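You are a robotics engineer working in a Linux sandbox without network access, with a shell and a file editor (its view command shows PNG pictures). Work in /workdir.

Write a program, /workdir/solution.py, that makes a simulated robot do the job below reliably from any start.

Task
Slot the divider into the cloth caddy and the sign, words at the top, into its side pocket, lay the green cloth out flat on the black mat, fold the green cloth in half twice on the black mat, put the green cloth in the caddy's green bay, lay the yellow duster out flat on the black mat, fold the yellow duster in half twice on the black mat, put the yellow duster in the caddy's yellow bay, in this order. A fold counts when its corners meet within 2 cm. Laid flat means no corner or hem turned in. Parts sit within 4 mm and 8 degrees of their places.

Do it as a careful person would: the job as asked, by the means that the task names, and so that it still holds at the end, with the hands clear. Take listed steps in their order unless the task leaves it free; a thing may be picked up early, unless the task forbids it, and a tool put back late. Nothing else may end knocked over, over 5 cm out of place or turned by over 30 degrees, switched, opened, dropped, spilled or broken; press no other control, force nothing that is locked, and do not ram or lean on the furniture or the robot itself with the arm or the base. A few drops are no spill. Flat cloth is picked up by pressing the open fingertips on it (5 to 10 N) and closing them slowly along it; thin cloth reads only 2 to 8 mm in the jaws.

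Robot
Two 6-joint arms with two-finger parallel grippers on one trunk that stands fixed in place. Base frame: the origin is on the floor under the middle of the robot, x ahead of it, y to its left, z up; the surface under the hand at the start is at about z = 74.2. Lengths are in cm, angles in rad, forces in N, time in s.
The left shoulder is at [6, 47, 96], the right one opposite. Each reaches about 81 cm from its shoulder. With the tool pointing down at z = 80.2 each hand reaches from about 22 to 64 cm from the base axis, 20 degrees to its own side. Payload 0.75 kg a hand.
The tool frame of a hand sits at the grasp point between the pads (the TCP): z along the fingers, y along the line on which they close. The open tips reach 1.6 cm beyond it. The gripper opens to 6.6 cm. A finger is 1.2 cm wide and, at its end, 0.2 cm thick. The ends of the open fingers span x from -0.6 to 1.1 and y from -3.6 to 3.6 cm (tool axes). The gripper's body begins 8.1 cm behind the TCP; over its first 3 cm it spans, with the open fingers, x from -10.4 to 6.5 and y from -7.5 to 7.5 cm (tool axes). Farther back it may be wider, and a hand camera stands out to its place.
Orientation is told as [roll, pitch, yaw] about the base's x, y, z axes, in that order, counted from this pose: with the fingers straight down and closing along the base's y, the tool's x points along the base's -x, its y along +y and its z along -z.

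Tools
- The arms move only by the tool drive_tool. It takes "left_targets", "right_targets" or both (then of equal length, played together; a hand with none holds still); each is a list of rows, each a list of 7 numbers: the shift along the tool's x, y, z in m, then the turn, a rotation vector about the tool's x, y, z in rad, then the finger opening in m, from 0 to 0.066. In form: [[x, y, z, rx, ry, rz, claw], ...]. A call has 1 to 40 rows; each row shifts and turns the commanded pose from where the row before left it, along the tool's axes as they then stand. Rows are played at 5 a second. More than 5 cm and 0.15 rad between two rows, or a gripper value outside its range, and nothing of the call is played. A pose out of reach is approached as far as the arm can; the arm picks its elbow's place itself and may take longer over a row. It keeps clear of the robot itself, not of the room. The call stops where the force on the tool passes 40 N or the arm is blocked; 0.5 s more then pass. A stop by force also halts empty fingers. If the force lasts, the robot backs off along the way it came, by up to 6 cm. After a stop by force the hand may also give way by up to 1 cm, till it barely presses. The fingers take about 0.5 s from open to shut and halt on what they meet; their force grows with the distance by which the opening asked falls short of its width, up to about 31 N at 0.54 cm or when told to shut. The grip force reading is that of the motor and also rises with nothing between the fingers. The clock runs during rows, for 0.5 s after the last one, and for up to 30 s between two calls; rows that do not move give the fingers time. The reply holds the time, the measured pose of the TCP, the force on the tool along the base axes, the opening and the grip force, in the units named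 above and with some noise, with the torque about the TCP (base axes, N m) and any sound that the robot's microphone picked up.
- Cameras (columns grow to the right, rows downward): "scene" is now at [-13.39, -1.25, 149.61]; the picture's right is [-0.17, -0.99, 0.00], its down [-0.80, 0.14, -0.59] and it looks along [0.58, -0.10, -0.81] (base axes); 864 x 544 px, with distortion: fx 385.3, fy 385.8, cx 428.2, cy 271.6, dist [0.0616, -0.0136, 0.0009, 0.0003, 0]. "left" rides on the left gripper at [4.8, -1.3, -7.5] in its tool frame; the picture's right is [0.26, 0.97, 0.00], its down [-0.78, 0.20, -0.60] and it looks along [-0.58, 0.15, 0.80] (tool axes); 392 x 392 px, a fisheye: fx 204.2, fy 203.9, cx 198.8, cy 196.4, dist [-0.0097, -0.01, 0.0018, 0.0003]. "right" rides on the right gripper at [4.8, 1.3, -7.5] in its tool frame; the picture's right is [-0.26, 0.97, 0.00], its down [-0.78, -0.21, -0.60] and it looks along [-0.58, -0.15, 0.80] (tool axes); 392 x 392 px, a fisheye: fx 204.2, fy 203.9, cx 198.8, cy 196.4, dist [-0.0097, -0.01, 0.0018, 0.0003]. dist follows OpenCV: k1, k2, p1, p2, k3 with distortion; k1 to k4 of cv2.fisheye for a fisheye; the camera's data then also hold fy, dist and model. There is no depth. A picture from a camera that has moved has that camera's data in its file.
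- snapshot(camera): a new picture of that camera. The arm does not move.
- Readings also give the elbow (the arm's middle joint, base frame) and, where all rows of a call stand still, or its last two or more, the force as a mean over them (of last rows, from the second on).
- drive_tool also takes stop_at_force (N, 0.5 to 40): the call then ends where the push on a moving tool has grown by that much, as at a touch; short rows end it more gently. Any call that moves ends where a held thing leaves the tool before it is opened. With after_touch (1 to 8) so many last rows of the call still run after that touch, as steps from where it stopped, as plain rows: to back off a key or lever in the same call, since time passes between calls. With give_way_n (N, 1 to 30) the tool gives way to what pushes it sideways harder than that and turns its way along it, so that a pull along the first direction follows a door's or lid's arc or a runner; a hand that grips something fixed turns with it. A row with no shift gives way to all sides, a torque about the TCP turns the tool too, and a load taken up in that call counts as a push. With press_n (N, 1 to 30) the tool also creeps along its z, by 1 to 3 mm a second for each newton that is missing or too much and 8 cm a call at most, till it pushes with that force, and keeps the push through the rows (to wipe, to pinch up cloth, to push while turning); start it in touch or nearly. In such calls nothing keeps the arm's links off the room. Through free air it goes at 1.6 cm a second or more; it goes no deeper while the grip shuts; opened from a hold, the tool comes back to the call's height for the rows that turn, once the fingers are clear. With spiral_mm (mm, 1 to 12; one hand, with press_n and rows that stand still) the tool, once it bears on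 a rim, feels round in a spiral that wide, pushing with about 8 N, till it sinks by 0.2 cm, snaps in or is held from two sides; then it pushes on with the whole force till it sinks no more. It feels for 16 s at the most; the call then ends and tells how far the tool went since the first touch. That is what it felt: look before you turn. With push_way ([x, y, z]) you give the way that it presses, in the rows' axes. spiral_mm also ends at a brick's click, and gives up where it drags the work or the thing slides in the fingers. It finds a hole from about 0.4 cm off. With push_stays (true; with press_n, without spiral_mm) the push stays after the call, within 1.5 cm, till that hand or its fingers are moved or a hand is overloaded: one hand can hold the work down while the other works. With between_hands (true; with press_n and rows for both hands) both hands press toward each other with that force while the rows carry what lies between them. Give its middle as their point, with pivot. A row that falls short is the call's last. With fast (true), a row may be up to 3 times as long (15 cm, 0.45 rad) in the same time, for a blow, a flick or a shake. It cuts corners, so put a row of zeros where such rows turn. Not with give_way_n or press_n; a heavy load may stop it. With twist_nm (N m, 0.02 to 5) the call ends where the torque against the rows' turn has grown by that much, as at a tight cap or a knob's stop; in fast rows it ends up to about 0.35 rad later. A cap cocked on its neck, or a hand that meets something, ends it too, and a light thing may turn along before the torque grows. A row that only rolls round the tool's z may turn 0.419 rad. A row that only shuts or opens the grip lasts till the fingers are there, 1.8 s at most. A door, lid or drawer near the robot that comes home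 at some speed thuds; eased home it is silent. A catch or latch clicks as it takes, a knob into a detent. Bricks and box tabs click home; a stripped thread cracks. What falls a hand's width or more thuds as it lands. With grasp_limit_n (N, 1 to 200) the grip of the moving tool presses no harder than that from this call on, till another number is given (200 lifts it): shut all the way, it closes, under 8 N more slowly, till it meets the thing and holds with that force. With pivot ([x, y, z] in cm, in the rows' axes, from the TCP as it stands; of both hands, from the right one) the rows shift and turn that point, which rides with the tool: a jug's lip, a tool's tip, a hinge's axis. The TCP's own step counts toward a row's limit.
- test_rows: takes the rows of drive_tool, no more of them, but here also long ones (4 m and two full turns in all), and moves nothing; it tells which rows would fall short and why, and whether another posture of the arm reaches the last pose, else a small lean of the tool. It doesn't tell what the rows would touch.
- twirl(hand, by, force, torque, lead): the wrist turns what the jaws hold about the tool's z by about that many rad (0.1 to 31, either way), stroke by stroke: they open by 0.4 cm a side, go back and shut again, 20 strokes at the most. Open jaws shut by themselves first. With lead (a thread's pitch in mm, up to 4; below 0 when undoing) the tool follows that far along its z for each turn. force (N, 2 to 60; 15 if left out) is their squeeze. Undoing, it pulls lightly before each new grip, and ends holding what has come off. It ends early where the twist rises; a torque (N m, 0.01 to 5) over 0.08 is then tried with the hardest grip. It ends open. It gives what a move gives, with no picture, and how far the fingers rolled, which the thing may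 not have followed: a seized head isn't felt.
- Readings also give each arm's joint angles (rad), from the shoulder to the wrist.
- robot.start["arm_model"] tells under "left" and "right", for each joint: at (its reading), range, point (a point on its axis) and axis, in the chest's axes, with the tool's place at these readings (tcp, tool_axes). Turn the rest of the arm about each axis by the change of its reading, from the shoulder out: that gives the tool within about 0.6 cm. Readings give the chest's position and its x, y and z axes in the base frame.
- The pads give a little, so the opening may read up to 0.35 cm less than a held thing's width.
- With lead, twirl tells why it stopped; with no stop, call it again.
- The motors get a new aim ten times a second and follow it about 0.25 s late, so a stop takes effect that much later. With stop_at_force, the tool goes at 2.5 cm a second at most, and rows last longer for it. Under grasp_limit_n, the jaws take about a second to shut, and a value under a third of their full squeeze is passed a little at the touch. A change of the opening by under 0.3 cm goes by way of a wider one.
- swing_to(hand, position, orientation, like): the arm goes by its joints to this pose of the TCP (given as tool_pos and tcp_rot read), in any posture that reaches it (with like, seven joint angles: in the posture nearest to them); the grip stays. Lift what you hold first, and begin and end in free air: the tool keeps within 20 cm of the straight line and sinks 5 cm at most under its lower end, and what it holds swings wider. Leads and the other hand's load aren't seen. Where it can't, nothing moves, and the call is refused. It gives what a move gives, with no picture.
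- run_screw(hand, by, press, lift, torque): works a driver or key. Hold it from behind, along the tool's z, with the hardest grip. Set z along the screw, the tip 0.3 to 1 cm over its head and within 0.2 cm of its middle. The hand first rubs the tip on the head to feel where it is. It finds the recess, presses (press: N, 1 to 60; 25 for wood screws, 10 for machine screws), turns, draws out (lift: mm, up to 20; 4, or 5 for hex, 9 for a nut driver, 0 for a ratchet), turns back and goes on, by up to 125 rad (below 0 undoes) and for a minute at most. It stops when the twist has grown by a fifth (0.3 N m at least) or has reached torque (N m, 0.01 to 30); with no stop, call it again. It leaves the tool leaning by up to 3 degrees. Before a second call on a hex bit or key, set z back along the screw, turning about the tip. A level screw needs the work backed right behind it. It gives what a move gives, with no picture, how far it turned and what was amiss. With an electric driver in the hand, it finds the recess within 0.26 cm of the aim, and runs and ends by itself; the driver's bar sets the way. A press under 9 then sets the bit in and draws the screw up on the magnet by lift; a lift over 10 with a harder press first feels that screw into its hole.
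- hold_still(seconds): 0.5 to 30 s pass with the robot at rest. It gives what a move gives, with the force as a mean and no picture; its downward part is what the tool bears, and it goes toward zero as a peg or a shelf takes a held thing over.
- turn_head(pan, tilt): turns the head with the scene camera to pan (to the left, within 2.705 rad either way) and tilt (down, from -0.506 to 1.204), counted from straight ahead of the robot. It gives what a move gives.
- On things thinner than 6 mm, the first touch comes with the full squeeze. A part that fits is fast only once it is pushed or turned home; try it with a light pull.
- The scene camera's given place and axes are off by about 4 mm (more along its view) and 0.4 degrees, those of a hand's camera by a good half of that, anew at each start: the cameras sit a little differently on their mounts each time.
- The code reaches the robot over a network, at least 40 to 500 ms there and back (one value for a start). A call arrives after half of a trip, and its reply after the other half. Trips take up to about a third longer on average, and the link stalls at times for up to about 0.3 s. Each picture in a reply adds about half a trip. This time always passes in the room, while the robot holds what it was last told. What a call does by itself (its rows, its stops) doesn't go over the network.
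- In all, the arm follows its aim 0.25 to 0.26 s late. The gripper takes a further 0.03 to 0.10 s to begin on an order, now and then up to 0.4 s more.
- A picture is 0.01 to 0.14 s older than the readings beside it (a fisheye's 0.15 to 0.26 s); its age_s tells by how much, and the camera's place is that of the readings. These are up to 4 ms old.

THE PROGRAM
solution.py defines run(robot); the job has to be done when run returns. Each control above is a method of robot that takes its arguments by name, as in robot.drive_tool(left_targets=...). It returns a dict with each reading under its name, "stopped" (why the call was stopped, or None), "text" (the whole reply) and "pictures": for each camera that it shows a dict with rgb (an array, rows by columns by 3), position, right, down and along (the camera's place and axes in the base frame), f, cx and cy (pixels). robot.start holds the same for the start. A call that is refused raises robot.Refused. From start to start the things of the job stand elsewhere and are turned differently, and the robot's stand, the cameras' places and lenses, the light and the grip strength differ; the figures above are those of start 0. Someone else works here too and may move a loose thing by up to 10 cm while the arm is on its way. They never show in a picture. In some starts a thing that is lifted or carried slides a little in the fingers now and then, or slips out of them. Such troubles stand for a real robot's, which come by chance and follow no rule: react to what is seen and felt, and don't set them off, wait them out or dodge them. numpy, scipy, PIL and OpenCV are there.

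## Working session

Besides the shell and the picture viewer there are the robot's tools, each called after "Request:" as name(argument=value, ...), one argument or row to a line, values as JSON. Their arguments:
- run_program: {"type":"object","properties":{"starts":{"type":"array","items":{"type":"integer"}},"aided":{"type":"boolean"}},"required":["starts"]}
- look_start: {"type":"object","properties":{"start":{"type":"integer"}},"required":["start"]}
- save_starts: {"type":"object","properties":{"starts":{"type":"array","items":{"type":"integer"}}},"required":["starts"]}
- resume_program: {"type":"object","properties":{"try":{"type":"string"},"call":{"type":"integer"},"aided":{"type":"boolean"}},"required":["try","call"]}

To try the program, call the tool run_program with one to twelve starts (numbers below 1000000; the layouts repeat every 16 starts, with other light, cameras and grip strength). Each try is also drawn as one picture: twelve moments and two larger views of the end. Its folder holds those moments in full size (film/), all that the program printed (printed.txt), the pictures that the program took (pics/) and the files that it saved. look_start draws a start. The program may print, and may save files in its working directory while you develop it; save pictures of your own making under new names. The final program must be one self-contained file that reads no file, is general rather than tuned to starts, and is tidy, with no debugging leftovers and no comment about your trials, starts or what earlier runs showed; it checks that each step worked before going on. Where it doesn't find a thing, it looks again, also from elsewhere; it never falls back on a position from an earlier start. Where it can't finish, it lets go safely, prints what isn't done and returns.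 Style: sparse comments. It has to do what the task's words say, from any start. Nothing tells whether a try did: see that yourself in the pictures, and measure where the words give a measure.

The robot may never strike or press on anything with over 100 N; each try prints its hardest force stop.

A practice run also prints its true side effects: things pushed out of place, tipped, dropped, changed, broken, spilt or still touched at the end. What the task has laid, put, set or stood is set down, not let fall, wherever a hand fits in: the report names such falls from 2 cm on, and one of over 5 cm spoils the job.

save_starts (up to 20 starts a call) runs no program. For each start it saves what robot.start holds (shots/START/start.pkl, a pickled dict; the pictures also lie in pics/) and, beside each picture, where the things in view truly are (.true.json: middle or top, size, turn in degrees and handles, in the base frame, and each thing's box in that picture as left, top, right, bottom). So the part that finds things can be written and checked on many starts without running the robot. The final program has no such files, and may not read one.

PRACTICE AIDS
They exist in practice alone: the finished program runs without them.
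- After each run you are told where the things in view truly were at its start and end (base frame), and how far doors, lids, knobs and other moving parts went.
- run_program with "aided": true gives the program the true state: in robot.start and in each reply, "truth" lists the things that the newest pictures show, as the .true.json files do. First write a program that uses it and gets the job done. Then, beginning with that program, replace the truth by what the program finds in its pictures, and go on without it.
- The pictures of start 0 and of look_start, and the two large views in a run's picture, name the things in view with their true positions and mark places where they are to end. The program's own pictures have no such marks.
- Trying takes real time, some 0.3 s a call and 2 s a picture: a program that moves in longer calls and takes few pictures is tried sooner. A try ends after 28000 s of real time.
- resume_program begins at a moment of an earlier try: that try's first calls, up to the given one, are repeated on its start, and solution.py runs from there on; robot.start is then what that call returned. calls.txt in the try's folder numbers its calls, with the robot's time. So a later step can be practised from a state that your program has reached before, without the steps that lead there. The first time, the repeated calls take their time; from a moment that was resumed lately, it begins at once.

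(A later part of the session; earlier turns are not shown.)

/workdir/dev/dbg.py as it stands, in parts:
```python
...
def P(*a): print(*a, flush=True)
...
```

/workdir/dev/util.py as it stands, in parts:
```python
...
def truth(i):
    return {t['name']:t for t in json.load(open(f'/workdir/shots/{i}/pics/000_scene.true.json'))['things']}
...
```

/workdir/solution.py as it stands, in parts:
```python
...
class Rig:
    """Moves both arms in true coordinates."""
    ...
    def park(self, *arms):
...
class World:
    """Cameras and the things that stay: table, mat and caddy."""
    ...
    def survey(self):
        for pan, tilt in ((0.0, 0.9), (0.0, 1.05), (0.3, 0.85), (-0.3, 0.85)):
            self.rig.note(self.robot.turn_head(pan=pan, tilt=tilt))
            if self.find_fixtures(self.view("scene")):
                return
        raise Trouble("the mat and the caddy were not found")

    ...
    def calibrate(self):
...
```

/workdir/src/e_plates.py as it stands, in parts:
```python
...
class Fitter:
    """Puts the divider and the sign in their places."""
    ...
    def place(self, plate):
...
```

```bash
cd /workdir; cat src/d_world.py
```

```text
MAT_SIZE = (39.0, 37.0)
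TRAY_SIZE = (37.64, 18.64, 4.0)
TRAY_FLOOR = 0.2
BAY_OFFSET = {GREEN: -9.6, YELLOW: 9.62}
LABEL_SIZE = (3.96, 10.97)
FINGER = ((1.9, -0.9, 0.9, 0.5), (-2.5, -1.3, 1.5, 2.6), (-3.5, -1.5, 2.3, 4.5), (-6, -2.2, 2.3, 5), (-9, -2.5, 2.0, 5))


class Trouble(Exception):
    pass


def blobs(mask, least):
    """Connected regions of at least so many pixels, largest first."""
    count, labels, stats, _ = cv2.connectedComponentsWithStats(mask.astype(np.uint8), connectivity=4)
    order = 1 + np.argsort(-stats[1:, cv2.CC_STAT_AREA])
    return [labels == k for k in order[:12] if stats[k, cv2.CC_STAT_AREA] >= least]


def disc(radius):
    return cv2.getStructuringElement(cv2.MORPH_ELLIPSE, (2 * int(radius) + 1,) * 2)


def morph(mask, operation, radius):
    return cv2.morphologyEx(mask.astype(np.uint8), operation, disc(radius)) > 0


def finger_mask(view, tool, width):
    mask = np.zeros(view.rgb.shape[:2], np.uint8)
    for side in (-1, 1):
        rings = np.array([[[x, side * (width / 2 + y), z] for x, y in ((x0, -0.15), (x1, -0.15), (x1, y1), (x0, y1))]
                          for z, x0, x1, y1 in FINGER])
        for a, b in zip(rings, rings[1:]):
            for t in np.arange(4) / 4:
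                corners = np.vstack([a + (b - a) * t, a + (b - a) * (t + 0.25)])
                cv2.fillConvexPoly(mask, cv2.convexHull(view.project(tool @ corners).astype(np.int32)), 1)
    rows, columns = np.indices(mask.shape)
    return (mask > 0) | (np.hypot(columns - view.centre[0], rows - view.centre[1]) > view.focal[0]) | (
        rows > view.centre[1] + 0.75 * view.focal[1])


class Plan:
    """A top-down grid over the table."""

    def __init__(self, low, high, step):
        self.low, self.step = np.array(low, float), step
        self.xy = np.stack(np.meshgrid(*(np.arange(a, b, step) for a, b in zip(low, high)), indexing="ij"), -1)

    def classes(self, view, z):
        pixels = view.project(at(self.xy, z)).astype(np.float32)
        return cv2.remap(view.classes, pixels, None, cv2.INTER_NEAREST, borderMode=cv2.BORDER_CONSTANT)

    def cell(self, xy):
        return (np.asarray(xy)[..., :2] - self.low) / self.step

    def value(self, grid, xy, outside=0.0):
        return sample(grid.astype(np.float32), self.cell(xy)[..., ::-1], outside)

    def fill(self, polygon):
        mask = np.zeros(self.xy.shape[:2], np.uint8)
        cv2.fillPoly(mask, [np.round(self.cell(polygon)[:, ::-1] * 8).astype(np.int32)], 1, shift=3)
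        return mask > 0

    def distance(self, mask):
        return cv2.distanceTransform((~mask).astype(np.uint8), cv2.DIST_L2, 5) * self.step


def rectangle(pose, size, margin=0.0):
    return (pose @ at(np.array([[-1, -1], [1, -1], [1, 1], [-1, 1]]) * (np.array(size[:2]) / 2 + margin), 0.0))[:, :2]


def planar(pose, x):
    return pose.twisted(np.r_[x[0], x[1], 0, 0, 0, x[2]])


def mat_edges():
    return Edges.rectangle(np.zeros(3), MAT_SIZE, DARK, TABLE, 0.7)


def caddy_edges(eye):
    labels = [Edges.rectangle([x, 0, 0.26], LABEL_SIZE, colour, WHITE, 0.5) for colour, x in BAY_OFFSET.items()]
    return Edges(Edges.silhouette(np.array([0, 0, 1.82]), TRAY_SIZE, eye, WHITE, TABLE | DARK, 0.6, foot=0.05), *labels)


class World:
    """Cameras and the things that stay: table, mat and caddy."""

    def __init__(self, rig):
        self.rig, self.robot = rig, rig.robot
        self.plan = Plan((12, -85), (92, 85), 0.25)
        self.balance = {}
        self.head_error = np.zeros(6)
        self.mat = self.caddy = self.table = None

    def view(self, camera):
        view = View(self.robot.snapshot(camera=camera)["pictures"][camera])
        colour = table_colour(view.rgb)
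        self.balance[camera] = self.balance.get(camera, TABLE_COLOUR) if colour is None else colour
        view.balance = self.balance[camera]
        view.classes = classify(view.rgb, view.balance)
        return view

    def overview(self):
        view = self.view("scene")
        view.pos, view.axes = view.pos + self.head_error[:3], turn(self.head_error[3:]) @ view.axes
        return view

    def landmarks(self, eye):
        return Edges(mat_edges().moved(self.mat.pos, self.mat.axes),
                     caddy_edges(self.caddy.inverse() @ eye).moved(self.caddy.pos, self.caddy.axes))

    def survey(self):
        for pan, tilt in ((0.0, 0.9), (0.0, 1.05), (0.3, 0.85), (-0.3, 0.85)):
            self.rig.note(self.robot.turn_head(pan=pan, tilt=tilt))
            if self.find_fixtures(self.view("scene")):
                return
        raise Trouble("the mat and the caddy were not found")

    def find_fixtures(self, view):
        plan = self.plan
        classes = plan.classes(view, SURFACE)
        blue = blobs(morph(classes == TABLE, cv2.MORPH_OPEN, 2), 1500)
        if not blue:
            return False
        top = cv2.boxPoints(cv2.minAreaRect(plan.xy[np.any(blue, 0)].astype(np.float32)))
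        self.table = plan.fill(top)
        dark = blobs(morph(morph(self.table & (classes == DARK), cv2.MORPH_CLOSE, 2), cv2.MORPH_OPEN, 4), 9000)
        caddy = self.spot_caddy(view)
        if not dark or caddy is None:
            return False
        centre, _, degrees = cv2.minAreaRect(plan.xy[dark[0]].astype(np.float32))
        mat = level(centre, SURFACE, caddy.yaw + wrap(np.radians(degrees) - caddy.yaw, np.pi / 2))
        x, fitted, _ = fit_edges(view, lambda x: mat_edges(), lambda x: lambda p: view.project(planar(mat, x) @ p),
                                 np.zeros(3), [1, 1, 0.05], (8, 4, 2))
        mat, own = planar(mat, x), (mat_edges(), caddy_edges(caddy.inverse() @ view.pos))

        def projector(x):
            # the caddy's points are told from the mat's by their height
            return lambda p: view.project(np.where(p[:, 2:] < -50, planar(mat, x[6:9]) @ (p + 100 * UP), planar(caddy, x[9:]) @ p),
                                          view.pos + x[:3], turn(x[3:6]) @ view.axes)

        both = Edges(own[0].moved(-100 * UP, np.eye(3)), own[1])
        x, fitted, _ = fit_edges(view, lambda x: both, projector, np.zeros(12),
                                 np.r_[[0.8] * 3, [0.012] * 3, [3, 3, 0.1] * 2], (4, 3, 2, 2))
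        self.head_error, self.mat, self.caddy = x[:6], planar(mat, x[6:9]), planar(caddy, x[9:])
        return fitted > 0.5 * len(both.points)

    def spot_caddy(self, view):
        plan = self.plan
        white = blobs(morph(self.table & (plan.classes(view, SURFACE + 2) == WHITE), cv2.MORPH_OPEN, 1), 3000)
        classes = plan.classes(view, SURFACE + TRAY_FLOOR)
        for region in white:
            inside = plan.fill(cv2.convexHull(plan.xy[region].astype(np.float32))[:, 0])
            labels = [blobs(inside & (classes == colour), 200) for colour in (GREEN, YELLOW)]
            if all(labels):
                green, yellow = (plan.xy[found[0]].mean(0) for found in labels)
                return level((green + yellow) / 2, SURFACE, angle_of(yellow - green))
        return None

    def track_caddy(self, view):
        """Follows the caddy in an overview, in case it was moved."""
        edges = caddy_edges(self.caddy.inverse() @ view.pos)
        best = None
        for guess in (self.caddy, self.spot_caddy(view)):
            if guess is not None:
                x, fitted, _ = fit_edges(view, lambda x: edges, lambda x: lambda p: view.project(planar(guess, x) @ p),
                                         np.zeros(3), [2, 2, 0.1], (8, 4, 2, 2))
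                if best is None or fitted > best[0] + 10:
                    best = fitted, planar(guess, x)
        change = self.caddy.twist_to(best[1])
        if best[0] > 70 and (norm(change[:3]) > 0.25 or abs(change[5]) > 0.012):
            self.caddy = best[1]

    def close_up(self, arm, rough=False, learn=True):
        """A picture from a hand, placed by the mat and the caddy where they show."""
        view = self.view(arm.name)
        view.classes[finger_mask(view, arm.read, arm.width)] = 0
        mount = arm.read.inverse() @ Pose(view.pos, view.axes)
        basis = arm.error_basis(arm.read)
        expected = basis @ arm.offsets

        def camera(x):
            return arm.read.twisted(x) @ mount

        def projector(x):
            lens = camera(x)
            return lambda p: view.project(p, lens.pos, lens.axes)

        edges = self.landmarks(camera(expected).pos)
        spread, reaches = ([1.5] * 3 + [0.12] * 3, (32, 20, 12, 6, 3, 2, 2)) if rough else ([1.0] * 3 + [0.04] * 3, (9, 5, 3, 2, 2))
        x, view.fitted, covariance = fit_edges(view, lambda x: edges, projector, expected, spread, reaches)
        view.surprise = x - expected
        plausible = rough or (norm(view.surprise[:3]) < 1.0 and norm(view.surprise[3:]) < 0.05)
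        if view.fitted < (90 if rough else 40) or not plausible:
            x, view.fitted = expected, 0
        elif learn and view.fitted >= 90:
            arm.learn(x, covariance / 12)
        lens = camera(x)
        view.pos, view.axes = lens.pos, lens.axes
        view.tool = arm.pose.twisted(x - basis @ arm.offsets)
        return view

    def calibrate(self):
        rig, mat = self.rig, self.mat.pos
        for arm in rig.arms:
            inward = -arm.side * np.pi / 2
            stations = [(mat[0] - 12, 12, 21, 0.6, 0.15), (mat[0] - 12, 13, 14, 1.0, 0.0), (mat[0] + 4, 19, 15, 0.9, 0.3),
                        (mat[0] - 9, 6, 15, 0.55, 0.4), (mat[0] - 10, 16, 16, 0.15, 0.0)]
            seen = 0
            for x, aside, height, facing, lean in stations:
                pose = Pose([x, mat[1] + arm.side * aside, SURFACE + height], hand_axes(facing * inward, lean), OPEN)
                while not arm.reaches(pose, slack=0.5):
                    pose = pose.shifted(unit(at(arm.shoulder - pose.pos, 0.0)))
                rig.move({arm: pose}, rest=1)
                seen += self.close_up(arm, rough=seen < 3).fitted > 0
            rig.park(arm)
            if seen < 2:
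                raise Trouble(f"the {arm.name} hand's camera did not find the mat")
```

```bash
cd /workdir; cat src/e_plates.py; cat dev/dbg.py dev/p_plates.py dev/util.py
```

```text
class Plate:
    """A rigid slab; its frame is centred, with x along its width, y through it and z up."""

    def __init__(self, name, size, colour, seat, mouth, holds):
        self.name, self.size, self.colour = name, np.array(size), colour
        self.seat, self.mouth, self.holds = seat, mouth, holds
        self.corners = np.array([[x, y, z] for x in (-1, 1) for y in (-1, 1) for z in (-1, 1)]) * self.size / 2
        self.pose = None

    def edges(self, pose, eye, step=0.4):
        return Edges.silhouette(np.zeros(3), self.size, pose.inverse() @ eye, self.colour, ANY ^ self.colour, step)

    def distance(self, points, pose=None):
        return box_distance(points, self.pose if pose is None else pose, self.size)

    def outline(self, view, pose):
        mask = np.zeros(view.classes.shape, np.uint8)
        pixels = view.project(pose @ self.edges(pose, view.pos, 0.6).points)
        cv2.fillConvexPoly(mask, cv2.convexHull(np.round(np.clip(pixels, -2000, 2000) * 8).astype(np.int32)), 1, shift=3)
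        return mask > 0

    def refine(self, view, pose, freedom, spread, reaches):
        """Fits the outline with the pose free to move by the twists in freedom."""
        def placed(x):
            return pose.twisted(x @ freedom)

        x, fitted, _ = fit_edges(view, lambda x: self.edges(placed(x), view.pos),
                                 lambda x: lambda p: view.project(placed(x) @ p), np.zeros(len(spread)), spread, reaches)
        return placed(x), fitted

    def match(self, view, pose, mask, known):
        drawn = self.outline(view, pose) & known
        return (drawn & mask).sum() / max((drawn | mask).sum(), 1)


def box_distance(points, pose, size):
    beyond = np.abs(pose.inverse() @ points) - np.asarray(size) / 2
    return float((np.linalg.norm(np.maximum(beyond, 0), axis=-1) + np.minimum(beyond.max(-1), 0)).min())


ON_TABLE = np.eye(6)[[0, 1, 5]]
STANDING, ON_SIDE, LYING = np.eye(3), turn([0, np.pi / 2, 0]), turn([np.pi / 2, 0, 0])


class Fitter:
    """Puts the divider and the sign in their places."""

    def __init__(self, world):
        self.world, self.rig = world, world.rig
        self.divider = Plate("divider", (17.8, 1.2, 5.0), RED, level((0, 0), 2.7, np.pi / 2), 3.8, (-3.2, -4.2, -5.2))
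        self.sign = Plate("sign", (5.0, 1.2, 7.0), WHITE, level((0, -10.32), 3.7, 0.0), 2.8, (0.0, -0.8))
        self.plates = (self.divider, self.sign)

    def find(self, plate, view):
        """The plate at rest on the table, or None."""
        world = self.world
        mask = view.classes == plate.colour
        if plate.colour == WHITE:
            tray = world.caddy @ Pose([0, -1, 1.8])
            mask &= ~Plate("caddy", np.add(TRAY_SIZE, (1.5, 3.5, 0.5)), WHITE, None, 0, ()).outline(view, tray)
            mask = morph(morph(mask, cv2.MORPH_OPEN, 1), cv2.MORPH_CLOSE, 2)
        hiding = RED | GREEN | YELLOW if plate.colour == WHITE else WHITE | GREEN | YELLOW
        best = 0.55, None
        for blob in blobs(mask, 40):
            middle = view.on_plane(np.argwhere(blob)[:, ::-1].mean(0), SURFACE + 2.5)
            if world.plan.value(world.table, middle) < 0.5 or blob.sum() > 150 * (view.focal[0] / norm(middle - view.pos)) ** 2:
                continue
            if plate.colour == RED:
                blob = mask & (ndi.distance_transform_edt(~blob) < 7 * view.focal[0] / norm(middle - view.pos))
            known = blob | ((view.classes > 0) & ((view.classes & hiding) == 0))
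            pixels = np.argwhere(blob)[:, ::-1]
            for rest in (STANDING, LYING, ON_SIDE)[:3 if plate is self.sign else 2]:
                z = SURFACE + np.abs(rest[2] @ plate.size) / 2
                spots = view.on_plane(pixels[::max(1, len(pixels) // 300)], z)
                centre = cv2.minAreaRect(spots[:, :2].astype(np.float32))[0]
                guesses = [Pose(at(centre, z), turn(UP * yaw) @ rest) for yaw in np.arange(0, np.pi, np.pi / 18)]
                if plate.pose is not None and abs(abs(plate.pose.axes[2] @ rest[2]) - 1) < 0.01:
                    guesses.append(plate.pose)
                guesses.sort(key=lambda g: -plate.match(view, g, blob, known))
                for guess in guesses[:3]:
                    pose, _ = plate.refine(view, guess, ON_TABLE, [3, 3, 0.3], (12, 6, 3, 2))
                    score = plate.match(view, pose, blob, known) + 0.03 * (rest is STANDING)
                    if score > best[0]:
                        best = score, pose
        return best[1]

    def look(self):
        view = self.world.overview()
        self.world.track_caddy(view)
        for plate in self.plates:
            plate.pose = self.seated(plate, view) or self.find(plate, view)
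        self.cloths = self.world.plan.classes(view, SURFACE + 1) & (GREEN | YELLOW) > 0
        self.cloths &= ~self.world.plan.fill(rectangle(self.world.caddy, TRAY_SIZE, 2))

    def seated(self, plate, view):
        """The plate's pose if it stands at or just above its seat."""
        seat = self.world.caddy @ plate.seat
        for rise in (0.0, 1.5, 3.0):
            pose, _ = plate.refine(view, seat.raised(rise), np.eye(6), [0.15, 0.15, 2, 0.1, 0.1, 0.02], (5, 3, 2))
            drawn = plate.outline(view, pose)
            if (view.classes[drawn] == plate.colour).mean() > 0.8:
                return pose
        return None

    def clearance(self, arm, pose, plate):
        points = pose @ arm.body(pose.grip)
        gaps = [other.distance(points) for other in self.plates if other is not plate and other.pose is not None]
        return min(gaps + [box_distance(points, self.world.caddy @ Pose([0, -1, 1.8]), np.add(TRAY_SIZE, (0, 2, 0)))])

    def grasps(self, arm, plate, pose):
        """Ways of taking a standing plate by its top edge, the best first."""
        found = []
        top = pose.pos[2] + np.abs(pose.axes[2] @ plate.size) / 2
        for yaw in angle_of(left_of(pose.axes[:, 1])) + np.array([0, np.pi]):
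            outward = np.sign(left_of(heading(yaw)) @ heading(arm.bearing(pose.pos)))
            for hold, lean, cant in product(plate.holds, np.arange(0, 0.65, 0.1), (0, 0.1, 0.2, 0.3, 0.4)):
                axes = turn(at(heading(yaw), 0.0) * cant * outward) @ hand_axes(yaw, lean)
                grasp = Pose(at(pose.pos[:2] + hold * heading(yaw), top - 0.7), axes, 3.6)
                if arm.reaches(grasp, slack=0.4) and arm.reaches(grasp.raised(5), slack=0.1):
                    gap = min(self.clearance(arm, grasp.raised(z), plate) for z in (0, 2, 4))
                    if gap > 0.3:
                        cost = lean + 3 * cant + 0.15 * abs(hold) + 0.3 * abs(arm.roll(grasp)) + max(1.5 - gap, 0)
                        found.append((cost, grasp))
        return [grasp for _, grasp in sorted(found, key=lambda f: f[0])]

    def approach(self, arm, pose):
        here = arm.goal
        height = max(pose.pos[2], SURFACE + 14)
        path = [pose]
        if norm((here.pos - pose.pos)[:2]) > 4:
            over = pose.raised(height - pose.pos[2])
            while not arm.reaches(over) and norm(over.pos - pose.pos) < 20:
                over = over.shifted(unit(at(arm.shoulder - pose.pos, 0.0)))
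            path = [here.raised(max(height - here.pos[2], 0))] * (here.pos[2] < height - 1) + [over, pose]
        self.rig.move({arm: path})

    def pick(self, arm, plate):
        """Takes the plate and lifts it a little; gives its pose in the hand, or None."""
        rig = self.rig
        for _ in range(3):
            grasps = self.grasps(arm, plate, plate.pose)
            if not grasps:
                return None
            self.approach(arm, grasps[0].raised(5))
            rig.settle(arm)
            view = self.world.close_up(arm)
            expected, plate.pose = plate.pose, self.find(plate, view)
            if plate.pose is None or abs(plate.pose.axes[2, 1]) > 0.5:
                return None
            if norm(plate.pose.pos - expected.pos) < 1.0 and abs(plate.pose.axes[:, 1] @ expected.axes[:, 1]) > 0.99:
                break
        grasps = self.grasps(arm, plate, plate.pose)
        if not grasps:
            return None
        grasp = grasps[0].twisted(view.tool.twist_to(arm.pose))
        rig.move({arm: [grasp.raised(4), grasp]}, 8)
        rig.settle(arm, within=0.15)
        rig.grip({arm: 1.9})
        rig.grip({arm: 0.0}, 4, rest=2)
        if not self.holding(arm):
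            rig.grip({arm: 3.6})
            rig.move({arm: arm.goal.raised(5)})
            return None
        held = arm.pose.inverse() @ plate.pose
        # the pads square the plate up
        square = turn(np.cross(held.axes[:, 1], [0, np.sign(held.axes[1, 1]), 0]))
        held = Pose(square @ held.pos * [1, 0, 1], square @ held.axes)
        rig.move({arm: arm.goal.raised(1.5)}, 6)
        return self.in_hand(arm, plate, held)[0]

    def holding(self, arm):
        return 0.6 < arm.width < 1.6

    def in_hand(self, arm, plate, held):
        """The plate's pose in the hand as the hand's camera shows it, and that picture."""
        if not self.holding(arm):
            return None, None
        view = self.world.close_up(arm, learn=False)
        freedom = np.kron(np.eye(2), view.tool.axes.T)
        pose = view.tool @ held
        freedom[3:, :3] = np.cross(view.tool.axes.T, pose.pos - view.tool.pos)
        pose, fitted = plate.refine(view, pose, freedom, [1.5, 0.3, 1.5, 0.03, 0.3, 0.03], (24, 16, 8, 4, 2, 2))
        return view.tool.inverse() @ pose, view

    def upright(self, arm, held, pose):
        """Tool pose that puts the held plate at pose, whichever face is to the front."""
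        poses = [(pose @ Pose(np.zeros(3), turn(UP * half)) @ held.inverse()).opened(0.0) for half in (0, np.pi)]
        return min(poses, key=lambda p: abs(arm.roll(p)) + 3 * max(-arm.slack(p), 0))

    def carry(self, arm, plate, held, target):
        """Lifts the plate over what is in its way and brings it above target."""
        here = arm.goal
        bottom = lambda tool: (tool @ held @ plate.corners)[:, 2].min()
        height = SURFACE + (8.2 if plate is self.divider else 6.5)
        up = here.raised(max(height - bottom(here), 0))
        while not arm.reaches(up) and norm(up.pos - here.pos) < 14:
            up = up.shifted(0.5 * unit(at(arm.shoulder - here.pos, 0.0)))
        return self.rig.move({arm: [up, target.raised(max(height - bottom(target), 0)), target]}, (10, 15, 8))

    def insert(self, plate, held):
        rig, arm, world = self.rig, self.rig.right, self.world
        seat = world.caddy @ plate.seat
        depth = plate.mouth - TRAY_FLOOR
        beside = seat.shifted(world.caddy.axes @ [0, -5 * (plate is self.sign), depth + 2.2])
        self.carry(arm, plate, held, self.upright(arm, held, beside))
        for attempt in range(5):
            held, view = self.in_hand(arm, plate, held)
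            if held is None:
                return False
            rig.move({arm: self.upright(arm, held, seat.raised(depth + 1.6))}, 6)
            view = world.close_up(arm, learn=False)
            target = self.upright(arm, held, seat).twisted(view.tool.twist_to(arm.pose))
            rig.move({arm: target.raised(depth + 0.7)}, 3)
            rig.settle(arm, within=0.08, angle=0.007, rounds=6, weights=(1, 1, 0.2))
            P('   miss',arm.pose.twist_to(target.raised(depth+.7))*[1,1,1,57,57,57])
            rig.move({arm: target.raised(depth - 1.2)}, 2.5, stop_at_force=7)
            P('   down',arm.pose.twist_to(target)*[1,1,1,57,57,57],depth,rig.reply['stopped'],arm.force)
            if arm.pose.pos[2] - target.pos[2] > depth - 0.7:
                rig.play({arm: [arm.aim] * 5}, press_way=-UP, press_n=8, spiral_mm=5)
                P('   spiral',arm.pose.twist_to(target)*[1,1,1,57,57,57],rig.reply['text'].split('\n')[-2:])
            if arm.pose.pos[2] - target.pos[2] < depth - 0.7:
                rig.play({arm: [arm.aim] * 15}, press_way=-UP, press_n=8)
                P('   press',arm.pose.twist_to(target)*[1,1,1,57,57,57],arm.force)
            if arm.pose.pos[2] - target.pos[2] < 0.6:
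                rig.grip({arm: 2.6}, 4)
                rig.move({arm: arm.goal.raised(7)}, 10)
                return True
            rig.move({arm: [arm.goal.raised(target.pos[2] + depth + 2.2 - arm.goal.pos[2]), self.upright(arm, held, beside)]}, 6)
        return False

    def hand_across(self, plate):
        """The left hand stands the plate where the right one can take it."""
        rig, arm, world = self.rig, self.rig.left, self.world
        held = self.pick(arm, plate)
        if held is not None:
            free = world.plan.distance(self.cloths)
            places = []
            for x in np.arange(-13, 8, 2.5):
                for y in np.arange(-9, 10, 3.0):
                    for yaw in np.radians([70, 90, 110]):
                        place = world.mat @ level((x, y), plate.size[2] / 2, yaw)
                        tool = self.upright(arm, held, place)
                        line = place @ np.outer(np.linspace(-0.5, 0.5, 9), [plate.size[0], 0, 0])
                        gaps = [p.distance(line) for p in self.plates if p is not plate and p.pose is not None]
                        gap = min(gaps + [world.plan.value(free, line).min(), 2 * self.clearance(arm, tool.opened(3.6), plate)])
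                        if gap > 2 and arm.reaches(tool, tool.raised(6)):
                            places.append((norm(place.pos - rig.right.shoulder) + 2 * max(6 - gap, 0), place, tool))
            places = (p for p in sorted(places, key=lambda p: p[0]) if self.grasps(rig.right, plate, p[1]))
            _, place, tool = next(places, (0, plate.pose, self.upright(arm, held, plate.pose)))
            self.carry(arm, plate, held, tool.raised(2))
            held = self.in_hand(arm, plate, held)[0]
            if held is not None:
                self.set_down(arm, self.upright(arm, held, place))
        rig.park(arm)

    def set_down(self, arm, tool):
        rig = self.rig
        rig.move({arm: tool.raised(1.2)}, 6)
        rig.settle(arm)
        rig.move({arm: tool.raised(-0.7)}, 2.5, stop_at_force=6)
        rig.grip({arm: 3.2}, 3)
        rig.move({arm: arm.goal.raised(5)}, 8)

    def place(self, plate):
        rig = self.rig
        for _ in range(6):
            self.look()
            P(plate.name, None if plate.pose is None else (plate.pose.pos, np.degrees(plate.pose.yaw), plate.pose.axes[2]))
            if plate.pose is None:
                continue
            if norm(plate.pose.pos - (self.world.caddy @ plate.seat).pos) < 0.5:
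                return
            if not self.grasps(rig.right, plate, plate.pose):
                self.hand_across(plate)
                continue
            held = self.pick(rig.right, plate)
            if held is not None:
                self.insert(plate, held)
            rig.park()
        raise Trouble(f"the {plate.name} is not in its place")

import pickle, time
np.set_printoptions(precision=2, suppress=True, linewidth=170)
def P(*a): print(*a, flush=True)
_cu=World.close_up
def close_up(self,arm,*a,**k):
    v=_cu(self,arm,*a,**k); P('   close_up',arm.name,v.fitted,v.surprise[:3],np.degrees(v.surprise[3:])); return v
World.close_up=close_up
_k=[0]
def save(name,im):
    _k[0]+=1; cv2.imwrite(f'd{_k[0]:03d}_{name}.png',np.ascontiguousarray(im[:,:,::-1]))
def dots(im,px,c=(255,0,255),r=1):
    for q in np.reshape(px,(-1,2)):
        if abs(q).max()<5000: cv2.circle(im,(int(round(q[0])),int(round(q[1]))),r,c,-1)
    return im
_play=Rig.play
def play(self,paths,*a,**k):
    r=_play(self,paths,*a,**k)
    x=[l for l in self.reply['text'].split('\n') if not l.startswith(('left_','right_','chest','head','time')) and 'joints allow' not in l and "row's line" not in l]
    if x: P('   !',self.reply['time'],x)
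    return r
Rig.play=play
if 'Fitter' in globals():
    _ih=Fitter.in_hand
    def in_hand(self,arm,plate,held):
        h,v=_ih(self,arm,plate,held)
        if h is not None:
            P('   in_hand',h.pos,held.twist_to(h)*[1,1,1,57,57,57],arm.width)
            pose=v.tool@h; save('held',dots(v.rgb.copy(),v.project(pose@plate.edges(pose,v.pos).points)))
        else: P('   LOST',arm.width)
        return h,v
    Fitter.in_hand=in_hand
def run(robot):
    rig=Rig(robot); w=World(rig); rig.park(); w.survey()
    w.calibrate()
    f=Fitter(w)
    try:
        f.place(f.divider); P('T',rig.reply['time']); f.place(f.sign)
    except Trouble as e: P('TROUBLE',e)
    print('\n'*1500)
import sys, pickle, json, glob, os
import numpy as np, cv2
np.set_printoptions(precision=2, suppress=True, linewidth=170)
def loadpic(path):
    d=json.load(open(path[:-4]+'.json')); d['rgb']=cv2.imread(path)[:,:,::-1].copy(); return d
def truth(i):
    return {t['name']:t for t in json.load(open(f'/workdir/shots/{i}/pics/000_scene.true.json'))['things']}
def start(i): return pickle.load(open(f'/workdir/shots/{i}/start.pkl','rb'))
def montage(ims,cols,path,scale=1,labels=None):
    ims=[cv2.resize(np.ascontiguousarray(i),None,fx=scale,fy=scale,interpolation=cv2.INTER_CUBIC if scale>1 else cv2.INTER_AREA) for i in ims]
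    ims=[np.dstack([i]*3) if i.ndim==2 else i for i in ims]
    h=max(i.shape[0] for i in ims); w=max(i.shape[1] for i in ims)
    rows=(len(ims)+cols-1)//cols
    out=np.zeros((rows*h,cols*w,3),np.uint8)
    for k,i in enumerate(ims):
        y,x=k//cols*h,k%cols*w
        out[y:y+i.shape[0],x:x+i.shape[1]]=i
        if labels: cv2.putText(out,str(labels[k]),(x+3,y+14),0,0.5,(255,0,255),1)
    cv2.imwrite(path,out[:,:,::-1])
```

```bash
cd /workdir; sed -i 's/path = \[here.raised(max(height - here.pos\[2\], 0))\] \* (here.pos\[2\] < height - 1) + \[over, pose\]/path = [here.raised(max(height - here.pos[2], 0))] * int(here.pos[2] < height - 1) + [over, pose]/' src/e_plates.py
python - <<'E'
import re
s=open('/workdir/dev/dbg.py').read()
s=s.replace("def P(*a): print(*a, flush=True)","def P(*a):\n    with open('log.txt','a') as f: print(*a, file=f)\ndef guarded(fn):\n    def run(robot):\n        import traceback\n        try: fn(robot)\n        except Exception: P(traceback.format_exc()); print('CRASH')\n    return run")
open('/workdir/dev/dbg.py','w').write(s)
E
cat > dev/p_plates.py <<'E'
@guarded
def run(robot):
    rig=Rig(robot); w=World(rig); rig.park(); w.survey()
    w.calibrate()
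    f=Fitter(w)
    try:
        f.place(f.divider); P('T',rig.reply['time']); f.place(f.sign)
    except Trouble as e: P('TROUBLE',e)
E
cat > b.sh <<'E'
#!/bin/bash
cd /workdir; cat src/[a-y]_*.py dev/dbg.py dev/$1.py > solution.py; python -m py_compile solution.py
E
chmod +x b.sh; ./b.sh p_plates
```

```text
(no output)
```

Request:
run_program(
  starts=[0,3],
)

```text
start 0: the program ran to its end; ended at 121 s after 83 calls; force stops 0; side effects: none; picture: runs/008_start0/film.png
truly, at the start (base frame, cm): red divider middle [49.1, -4.4, 76.7], turned -99.0 degrees; white sign middle [39.9, -11.1, 77.7], turned -113.0 degrees; green cloth middle [36.3, 24.5, 76.8], its own corners [[39.5, 33.0, 74.5], [32.6, 26.1, 74.3], [31.8, 15.7, 74.4], [36.8, 34.6, 78.0]], 19% lying open; black mat top [47.7, -6.5, 74.2], turned -90.0 degrees; caddy's green bay top [38.4, -36.0, 74.4], turned -90.0 degrees; yellow duster middle [56.7, 24.0, 75.5], its own corners [[58.2, 31.0, 74.1], [60.7, 19.9, 74.1], [59.5, 19.0, 77.2], [52.8, 35.1, 74.2]], 31% lying open; caddy's yellow bay top [57.6, -36.0, 74.4], turned -90.0 degrees; cloth caddy middle [48.0, -37.0, 76.0], turned -90.0 degrees
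truly, at the end (base frame, cm): red divider middle [47.9, -35.9, 76.9], turned -90.0 degrees; white sign middle [47.9, -46.4, 77.9], turned 180.0 degrees; green cloth middle [36.3, 24.5, 76.8], its own corners [[39.5, 33.0, 74.5], [32.6, 26.1, 74.3], [31.8, 15.7, 74.4], [36.8, 34.6, 78.0]], 19% lying open; black mat top [47.7, -6.5, 74.2], turned -90.0 degrees; caddy's green bay top [38.3, -36.0, 74.4], turned -90.0 degrees; yellow duster middle [56.7, 24.0, 75.5], its own corners [[58.2, 31.0, 74.1], [60.7, 19.9, 74.1], [59.5, 19.0, 77.2], [52.8, 35.1, 74.2]], 31% lying open; caddy's yellow bay top [57.5, -36.1, 74.4], turned -90.0 degrees; cloth caddy middle [47.9, -37.0, 76.0], turned -90.0 degrees

start 3: the program ran to its end; ended at 111 s after 77 calls; force stops 0; side effects: none; picture: runs/008_start3/film.png
truly, at the start (base frame, cm): red divider middle [53.5, 7.5, 76.7], turned -82.0 degrees; white sign middle [49.8, -9.1, 77.7], turned -130.0 degrees; green cloth middle [37.9, 29.4, 76.9], its own corners [[43.7, 36.2, 74.7], [35.7, 32.0, 74.3], [30.5, 24.0, 74.4], [44.0, 36.7, 76.0]], 19% lying open; black mat top [47.7, 3.5, 74.2], turned -90.0 degrees; caddy's green bay top [38.4, -26.0, 74.4], turned -90.0 degrees; yellow duster middle [56.7, 34.0, 75.5], its own corners [[58.2, 41.0, 74.1], [60.7, 29.9, 74.1], [59.5, 29.0, 77.2], [52.8, 45.1, 74.2]], 31% lying open; caddy's yellow bay top [57.6, -26.0, 74.4], turned -90.0 degrees; cloth caddy middle [48.0, -27.0, 76.0], turned -90.0 degrees
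truly, at the end (base frame, cm): red divider middle [48.1, -25.8, 76.9], turned -90.0 degrees; white sign middle [48.0, -36.2, 77.9], turned -180.0 degrees; green cloth middle [37.9, 29.4, 76.9], its own corners [[43.7, 36.2, 74.7], [35.7, 32.0, 74.3], [30.5, 24.0, 74.4], [44.0, 36.7, 76.0]], 19% lying open; black mat top [47.7, 3.5, 74.2], turned -90.0 degrees; caddy's green bay top [38.4, -25.9, 74.4], turned -90.0 degrees; yellow duster middle [56.7, 34.0, 75.5], its own corners [[58.2, 41.0, 74.1], [60.7, 29.9, 74.1], [59.5, 29.0, 77.2], [52.8, 45.1, 74.2]], 31% lying open; caddy's yellow bay top [57.6, -25.9, 74.4], turned -90.0 degrees; cloth caddy middle [48.0, -26.9, 76.0], turned -90.0 degrees
```

```bash
cd /workdir; cat runs/008_start0/log.txt; echo; cat runs/008_start3/log.txt
```

```text
   close_up left 246 [ 0.49  0.45 -0.07] [ 2.38 -0.12  0.17]
   close_up left 294 [ 0.16 -0.01  0.07] [-0.01  0.24 -0.08]
   close_up left 227 [ 0.23 -0.21 -0.17] [ 0.1   0.7  -0.26]
   close_up left 221 [-0.06 -0.02  0.01] [-0.25  0.04 -0.02]
   close_up left 114 [ 0.01  0.14 -0.07] [-0.    0.06 -0.03]
   close_up right 344 [ 0.36  0.44 -0.12] [-0.94 -0.45 -1.71]
   close_up right 233 [-0.2   0.16  0.1 ] [0.12 0.1  0.03]
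   close_up right 196 [-0.06 -0.02  0.01] [-0.31 -0.33  0.22]
   close_up right 181 [0.05 0.07 0.03] [0.14 0.04 0.13]
   close_up right 307 [ 0.15 -0.02  0.01] [-0.31  0.02  0.18]
divider (array([49.39, -4.16, 76.7 ]), np.float64(81.25491235324145), array([0., 0., 1.]))
   close_up right 44 [0.04 0.11 0.04] [ 0.14 -0.1   0.11]
   close_up right 0 [-0.04  0.   -0.06] [ 0.01  0.12 -0.  ]
   in_hand [-3.2   0.09  1.55] [ 0.09  0.09 -0.18 -0.5  -0.49  0.18] 1.12
   close_up right 133 [-0.02 -0.02  0.33] [ 0.05 -0.25  0.07]
   in_hand [-3.2   0.06  1.64] [-0.   -0.03  0.1   0.01 -0.99 -0.2 ] 1.12
   close_up right 124 [-0.05 -0.14  0.12] [ 0.28 -0.04 -0.08]
   miss [ 0.01 -0.06  0.08 -0.08 -0.11  0.07]
   down [ 0.06 -0.09 -2.8   0.07 -0.22  0.04] 3.5999999999999996 stopped in row 4 (right hand): the force on the tool changed by as much as was asked; the commanded pose now lies on the row's line, as far along as the tool got [ 4.   0.3 -3.8]
   press [-0.07 -0.02 -0.12  0.34  0.12  0.07] [-2.77 -1.57  5.72]
divider (array([ 48.07, -35.86,  77.01]), np.float64(89.90325069673302), array([-0.  , -0.03,  1.  ]))
T 69.1
sign (array([ 40.15, -10.88,  77.7 ]), np.float64(65.74830020524874), array([0., 0., 1.]))
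   close_up right 114 [ 0.04  0.04 -0.01] [ 0.11 -0.02  0.06]
   close_up right 0 [ 0.06  0.04 -0.13] [0.09 0.08 0.08]
   in_hand [-0.08  0.06  2.82] [ 0.09  0.06  0.01 -0.26  0.34 -0.03] 1.09
   close_up right 0 [-0.05  0.04  0.03] [ 0.06  0.07 -0.02]
   in_hand [-0.05  0.1   2.9 ] [ 0.03  0.04  0.09 -0.15  0.15  0.03] 1.09
   close_up right 43 [ 0.01 -0.39  0.03] [-0.16  0.22 -0.08]
   miss [-0.    0.02  0.04 -0.06  0.02  0.09]
   down [-0.22  0.02 -2.31 -0.1   0.42  0.17] 2.5999999999999996 stopped in row 4 (right hand): the force on the tool changed by as much as was asked; the commanded pose now lies on the row's line, as far along as the tool got [ 2.  -0.3  1.6]
   ! 111.5 ['the right tool went since the first touch: [-0.49, -0.42, -2.42]', 'stopped in row 5 (right hand): it sank and bears again, or is held from two sides; the commanded pose is now the measured one']
   spiral [ 0.15  0.42  0.13 -0.05  0.53  0.49] ['head pan, tilt: [-0.002, 0.901]', 'stopped in row 5 (right hand): it sank and bears again, or is held from two sides; the commanded pose is now the measured one']
   press [0.06 0.41 0.13 0.73 0.97 0.39] [0.35 1.02 9.92]
sign (array([ 48.03, -46.2 ,  77.95]), np.float64(-0.08726391192097147), array([0., 0., 1.]))

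   close_up left 240 [ 0.32 -0.56 -0.18] [ 1.51 -1.78 -2.52]
   close_up left 264 [ 0.06 -0.13  0.05] [0.02 0.2  0.08]
   close_up left 215 [ 0.28 -0.2   0.09] [-0.34  0.23 -0.02]
   close_up left 197 [-0.07  0.11 -0.05] [ 0.03 -0.44 -0.09]
   close_up left 102 [-0.09  0.07  0.05] [-0.12 -0.05  0.05]
   close_up right 339 [-0.87 -0.57  0.67] [ 1.33 -1.06  0.48]
   close_up right 222 [ 0.14 -0.2  -0.19] [0.16 0.1  0.12]
   close_up right 171 [ 0.02 -0.62 -0.24] [ 0.15 -0.38 -0.1 ]
   close_up right 167 [-0.29 -0.04 -0.15] [0.14 0.09 0.14]
   close_up right 314 [0.04 0.05 0.02] [-0.11 -0.18  0.09]
divider (array([53.49,  6.71, 76.7 ]), np.float64(97.1952224921777), array([0., 0., 1.]))
   close_up right 45 [ 0.03 -0.03 -0.03] [-0.07 -0.03 -0.07]
   close_up right 0 [-0.03  0.   -0.05] [ 0.05  0.08 -0.03]
   in_hand [-3.72 -0.03  4.54] [-0.09 -0.03  0.37  0.27  1.18  0.04] 1.12
   close_up right 151 [-0.09 -0.11  0.07] [ 0.16 -0.04 -0.36]
   in_hand [-3.71 -0.03  4.64] [ 0.    0.    0.1   0.03 -0.16  0.01] 1.12
   close_up right 148 [-0.06 -0.13 -0.01] [ 0.16 -0.09 -0.41]
   miss [ 0.   -0.05  0.03 -0.18 -0.05  0.1 ]
   down [-0.03 -0.05 -2.41 -0.12  0.14  0.05] 3.5999999999999996 None [0.3 0.  1.9]
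   press [-0.12 -0.14  0.26 -0.54  0.27  0.01] [-0.7  -1.14  5.68]
divider (array([ 47.68, -26.79,  77.01]), np.float64(89.59889080118037), array([-0.  , -0.02,  1.  ]))
T 71.5
sign (array([49.64, -9.88, 77.7 ]), np.float64(48.93748399093915), array([0., 0., 1.]))
   close_up right 170 [0.06 0.08 0.04] [-0.07  0.09  0.01]
   close_up right 109 [-0.01 -0.   -0.03] [-0.14  0.31 -0.12]
   in_hand [-0.23 -0.01  2.72] [-0.12 -0.01  0.05  0.1   1.74  0.02] 1.09
   close_up right 0 [-0.09 -0.03 -0.01] [-0.04  0.08  0.09]
   in_hand [-0.27  0.04  2.84] [-0.04  0.05  0.13 -0.14 -0.14  0.02] 1.09
   close_up right 47 [-0.1  -0.19  0.04] [-0.02  0.3  -0.1 ]
   miss [ 0.04 -0.01 -0.14  0.15 -0.04 -0.01]
   down [-0.03  0.01 -1.57  0.16  0.13 -0.12] 2.5999999999999996 None [ 0.7 -0.3  2. ]
   press [-0.24  0.07  0.27  0.17  0.76 -0.11] [ 0.47 -0.77  7.25]
sign (array([ 47.61, -37.11,  77.64]), np.float64(-0.4076155611982484), array([-0.  , -0.01,  1.  ]))
```

View /workdir/runs/008_start3/film.png

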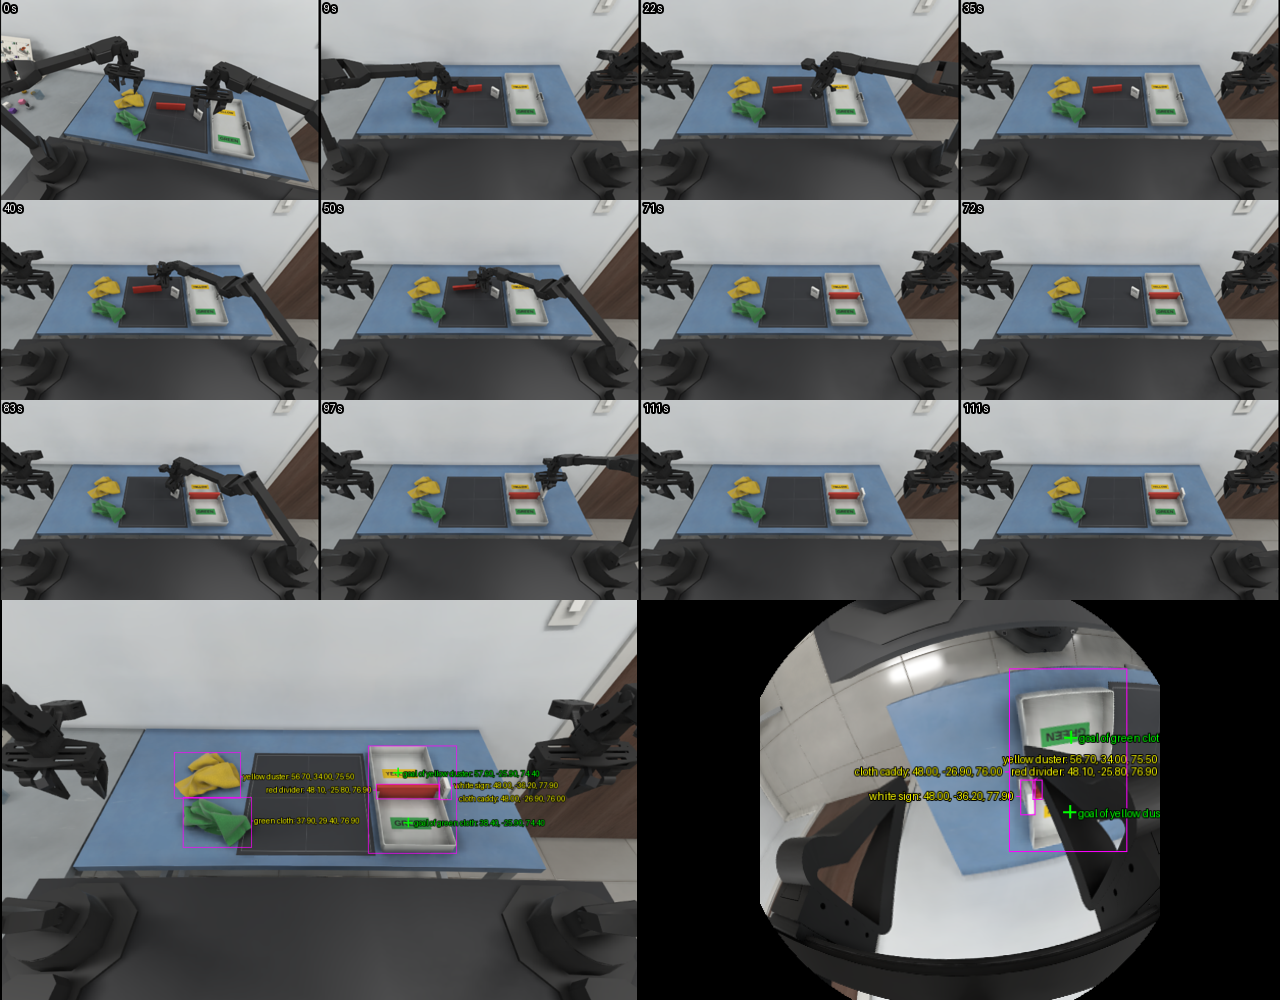

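```bash
cd /workdir; head -5 runs/008_start0/calls.txt | cut -c1-150; tail -3 runs/008_start0/calls.txt | cut -c1-150; ls runs/008_start0 runs/008_start0/pics | head -80; python - <<'E'
exec(open('dev/util.py').read())
t=truth(0); print(t['green cloth']); print(t['yellow duster'])
for i in range(16):
    t=truth(i)
    for n in ('green cloth','yellow duster'):
        c=t[n]; print(i,n[:3],c.get('centre',c.get('middle')),c['own_corners'],c['top_z'])
E
```

```text
1 2.4 s drive_tool
2 3.5 s turn_head
3 3.6 s snapshot
4 6.5 s drive_tool
5 6.6 s snapshot
81 118.5 s drive_tool
82 120.7 s drive_tool
83 120.8 s snapshot
runs/008_start0:
calls.txt
d001_held.png
d002_held.png
d003_held.png
d004_held.png
film
film.png
log.txt
pics
printed.txt
solution.py

runs/008_start0/pics:
000_left.json
000_left.png
000_right.json
000_right.png
000_scene.json
000_scene.png
003_scene.json
003_scene.png
005_left.json
005_left.png
008_left.json
008_left.png
010_left.json
010_left.png
012_left.json
012_left.png
015_left.json
015_left.png
019_right.json
019_right.png
021_right.json
021_right.png
023_right.json
023_right.png
026_right.json
026_right.png
028_right.json
028_right.png
030_scene.json
030_scene.png
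036_right.json
036_right.png
046_right.json
046_right.png
048_right.json
048_right.png
050_right.json
050_right.png
062_scene.json
062_scene.png
063_scene.json
063_scene.png
068_right.json
068_right.png
077_right.json
077_right.png
080_right.json
080_right.png
082_right.json
082_right.png
099_scene.json
099_scene.png
{'name': 'green cloth', 'centre': [36.3, 24.5, 76.8], 'corners': [[31.8, 15.7, 74.4], [40.7, 14.4, 74.3], [39.5, 33.0, 74.5], [33.6, 32.9, 74.7]], 'top_z': 82.6, 'own_corners': [[39.5, 33.0, 74.5], [32.6, 26.1, 74.3], [31.8, 15.7, 74.4], [36.8, 34.6, 78.0]], 'lies_open': 0.19, 'box': [220, 279, 323, 326]}
{'name': 'yellow duster', 'centre': [56.7, 24.0, 75.5], 'corners': [[46.9, 28.6, 75.7], [52.0, 14.5, 74.8], [65.5, 27.3, 74.3], [52.8, 35.1, 74.2]], 'top_z': 78.7, 'own_corners': [[58.2, 31.0, 74.1], [60.7, 19.9, 74.1], [59.5, 19.0, 77.2], [52.8, 35.1, 74.2]], 'lies_open': 0.31, 'box': [235, 213, 321, 272]}
0 gre [36.3, 24.5, 76.8] [[39.5, 33.0, 74.5], [32.6, 26.1, 74.3], [31.8, 15.7, 74.4], [36.8, 34.6, 78.0]] 82.6
0 yel [56.7, 24.0, 75.5] [[58.2, 31.0, 74.1], [60.7, 19.9, 74.1], [59.5, 19.0, 77.2], [52.8, 35.1, 74.2]] 78.7
1 gre [37.0, 18.4, 77.0] [[42.8, 25.4, 74.6], [33.9, 20.5, 74.3], [29.9, 11.3, 74.8], [40.1, 28.1, 79.7]] 83.1
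1 yel [56.7, 24.0, 75.5] [[58.2, 31.0, 74.1], [60.7, 20.0, 74.1], [59.5, 19.0, 77.2], [52.7, 35.1, 74.2]] 78.7
2 gre [38.3, 35.3, 77.0] [[44.4, 42.5, 74.8], [35.5, 38.1, 74.3], [31.3, 28.3, 74.3], [43.6, 43.6, 78.7]] 83.0
2 yel [56.7, 34.0, 75.5] [[58.2, 41.0, 74.1], [60.7, 29.9, 74.1], [59.5, 29.0, 77.2], [52.8, 45.1, 74.2]] 78.7
3 gre [37.9, 29.4, 76.9] [[43.7, 36.2, 74.7], [35.7, 32.0, 74.3], [30.5, 24.0, 74.4], [44.0, 36.7, 76.0]] 83.2
3 yel [56.7, 34.0, 75.5] [[58.2, 41.0, 74.1], [60.7, 29.9, 74.1], [59.5, 29.0, 77.2], [52.8, 45.1, 74.2]] 78.7
4 gre [38.2, 26.6, 76.8] [[44.0, 34.7, 75.1], [35.5, 30.0, 74.3], [30.8, 21.4, 74.3], [45.0, 33.8, 75.9]] 83.2
4 yel [56.7, 24.0, 75.5] [[58.2, 31.0, 74.1], [60.7, 19.9, 74.1], [59.5, 19.0, 77.2], [52.8, 35.1, 74.2]] 78.7
5 gre [33.7, 26.4, 76.7] [[39.6, 34.0, 74.8], [31.0, 29.6, 74.3], [26.1, 21.7, 74.3], [40.2, 34.3, 76.1]] 82.8
5 yel [59.9, 22.6, 75.5] [[60.9, 30.7, 74.1], [64.0, 18.7, 74.1], [60.6, 22.3, 78.0], [54.4, 32.9, 74.2]] 78.2
6 gre [37.4, 25.9, 76.9] [[43.6, 32.6, 74.4], [35.0, 28.3, 74.3], [30.1, 21.3, 74.7], [41.3, 35.4, 78.7]] 82.6
6 yel [56.7, 24.0, 75.5] [[58.2, 31.0, 74.1], [60.7, 19.9, 74.1], [59.5, 19.0, 77.2], [52.8, 35.1, 74.2]] 78.7
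7 gre [38.3, 17.8, 77.0] [[44.5, 24.8, 74.5], [35.6, 20.0, 74.3], [31.2, 13.0, 74.5], [42.3, 27.3, 79.6]] 83.0
7 yel [56.7, 24.0, 75.5] [[58.2, 31.0, 74.1], [60.7, 20.0, 74.1], [59.5, 19.0, 77.2], [52.7, 35.1, 74.2]] 78.7
8 gre [34.3, 30.0, 76.9] [[40.6, 36.7, 74.5], [31.8, 32.2, 74.3], [26.2, 25.2, 74.9], [38.2, 39.3, 77.9]] 81.6
8 yel [63.1, 30.5, 75.7] [[66.1, 37.8, 74.1], [66.4, 25.7, 74.1], [62.4, 30.7, 77.0], [60.3, 42.1, 74.3]] 79.3
9 gre [34.9, 25.7, 76.9] [[38.7, 34.0, 74.7], [31.5, 27.7, 74.3], [29.7, 17.9, 74.3], [35.9, 35.7, 77.7]] 82.8
9 yel [56.7, 24.0, 75.5] [[58.2, 31.0, 74.1], [60.7, 19.9, 74.1], [59.5, 19.0, 77.2], [52.8, 35.1, 74.2]] 78.7
10 gre [35.9, 27.9, 77.1] [[40.4, 35.6, 74.7], [33.0, 29.7, 74.3], [29.6, 21.7, 74.5], [40.9, 36.5, 77.8]] 83.9
10 yel [56.7, 24.0, 75.5] [[58.2, 31.0, 74.1], [60.7, 19.9, 74.1], [59.5, 19.0, 77.2], [52.8, 35.1, 74.2]] 78.7
11 gre [37.9, 28.5, 77.0] [[42.5, 36.0, 74.4], [34.8, 30.4, 74.3], [31.6, 21.8, 74.3], [40.4, 38.1, 77.6]] 82.8
11 yel [56.7, 24.0, 75.5] [[58.2, 31.0, 74.1], [60.7, 19.9, 74.1], [59.5, 19.0, 77.2], [52.8, 35.1, 74.2]] 78.7
12 gre [38.3, 17.8, 76.9] [[44.6, 23.9, 74.6], [36.1, 20.5, 74.3], [30.8, 12.3, 74.5], [44.4, 26.4, 77.9]] 82.9
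12 yel [56.7, 24.0, 75.5] [[58.2, 31.0, 74.1], [60.7, 19.9, 74.1], [59.5, 19.0, 77.2], [52.8, 35.1, 74.2]] 78.7
13 gre [35.8, 35.8, 76.9] [[39.2, 44.3, 74.5], [32.0, 37.4, 74.3], [30.4, 28.5, 74.3], [37.3, 45.7, 78.0]] 82.8
13 yel [62.2, 33.0, 75.6] [[64.2, 41.1, 74.1], [66.0, 28.5, 74.1], [61.8, 31.9, 77.7], [58.2, 44.5, 74.1]] 78.7
14 gre [37.2, 26.5, 76.9] [[41.3, 34.3, 74.6], [34.1, 28.4, 74.3], [31.5, 18.8, 74.3], [39.6, 36.3, 78.5]] 82.9
14 yel [56.7, 24.0, 75.5] [[58.2, 31.0, 74.1], [60.7, 20.0, 74.1], [59.5, 19.0, 77.2], [52.7, 35.1, 74.2]] 78.7
15 gre [35.2, 38.9, 77.0] [[40.9, 45.8, 74.4], [32.3, 41.6, 74.3], [28.6, 33.0, 74.3], [39.4, 47.8, 77.1]] 83.5
15 yel [61.2, 33.9, 75.7] [[62.8, 41.0, 74.1], [65.8, 29.6, 74.1], [62.3, 34.1, 78.4], [55.6, 44.5, 74.1]] 78.9
```

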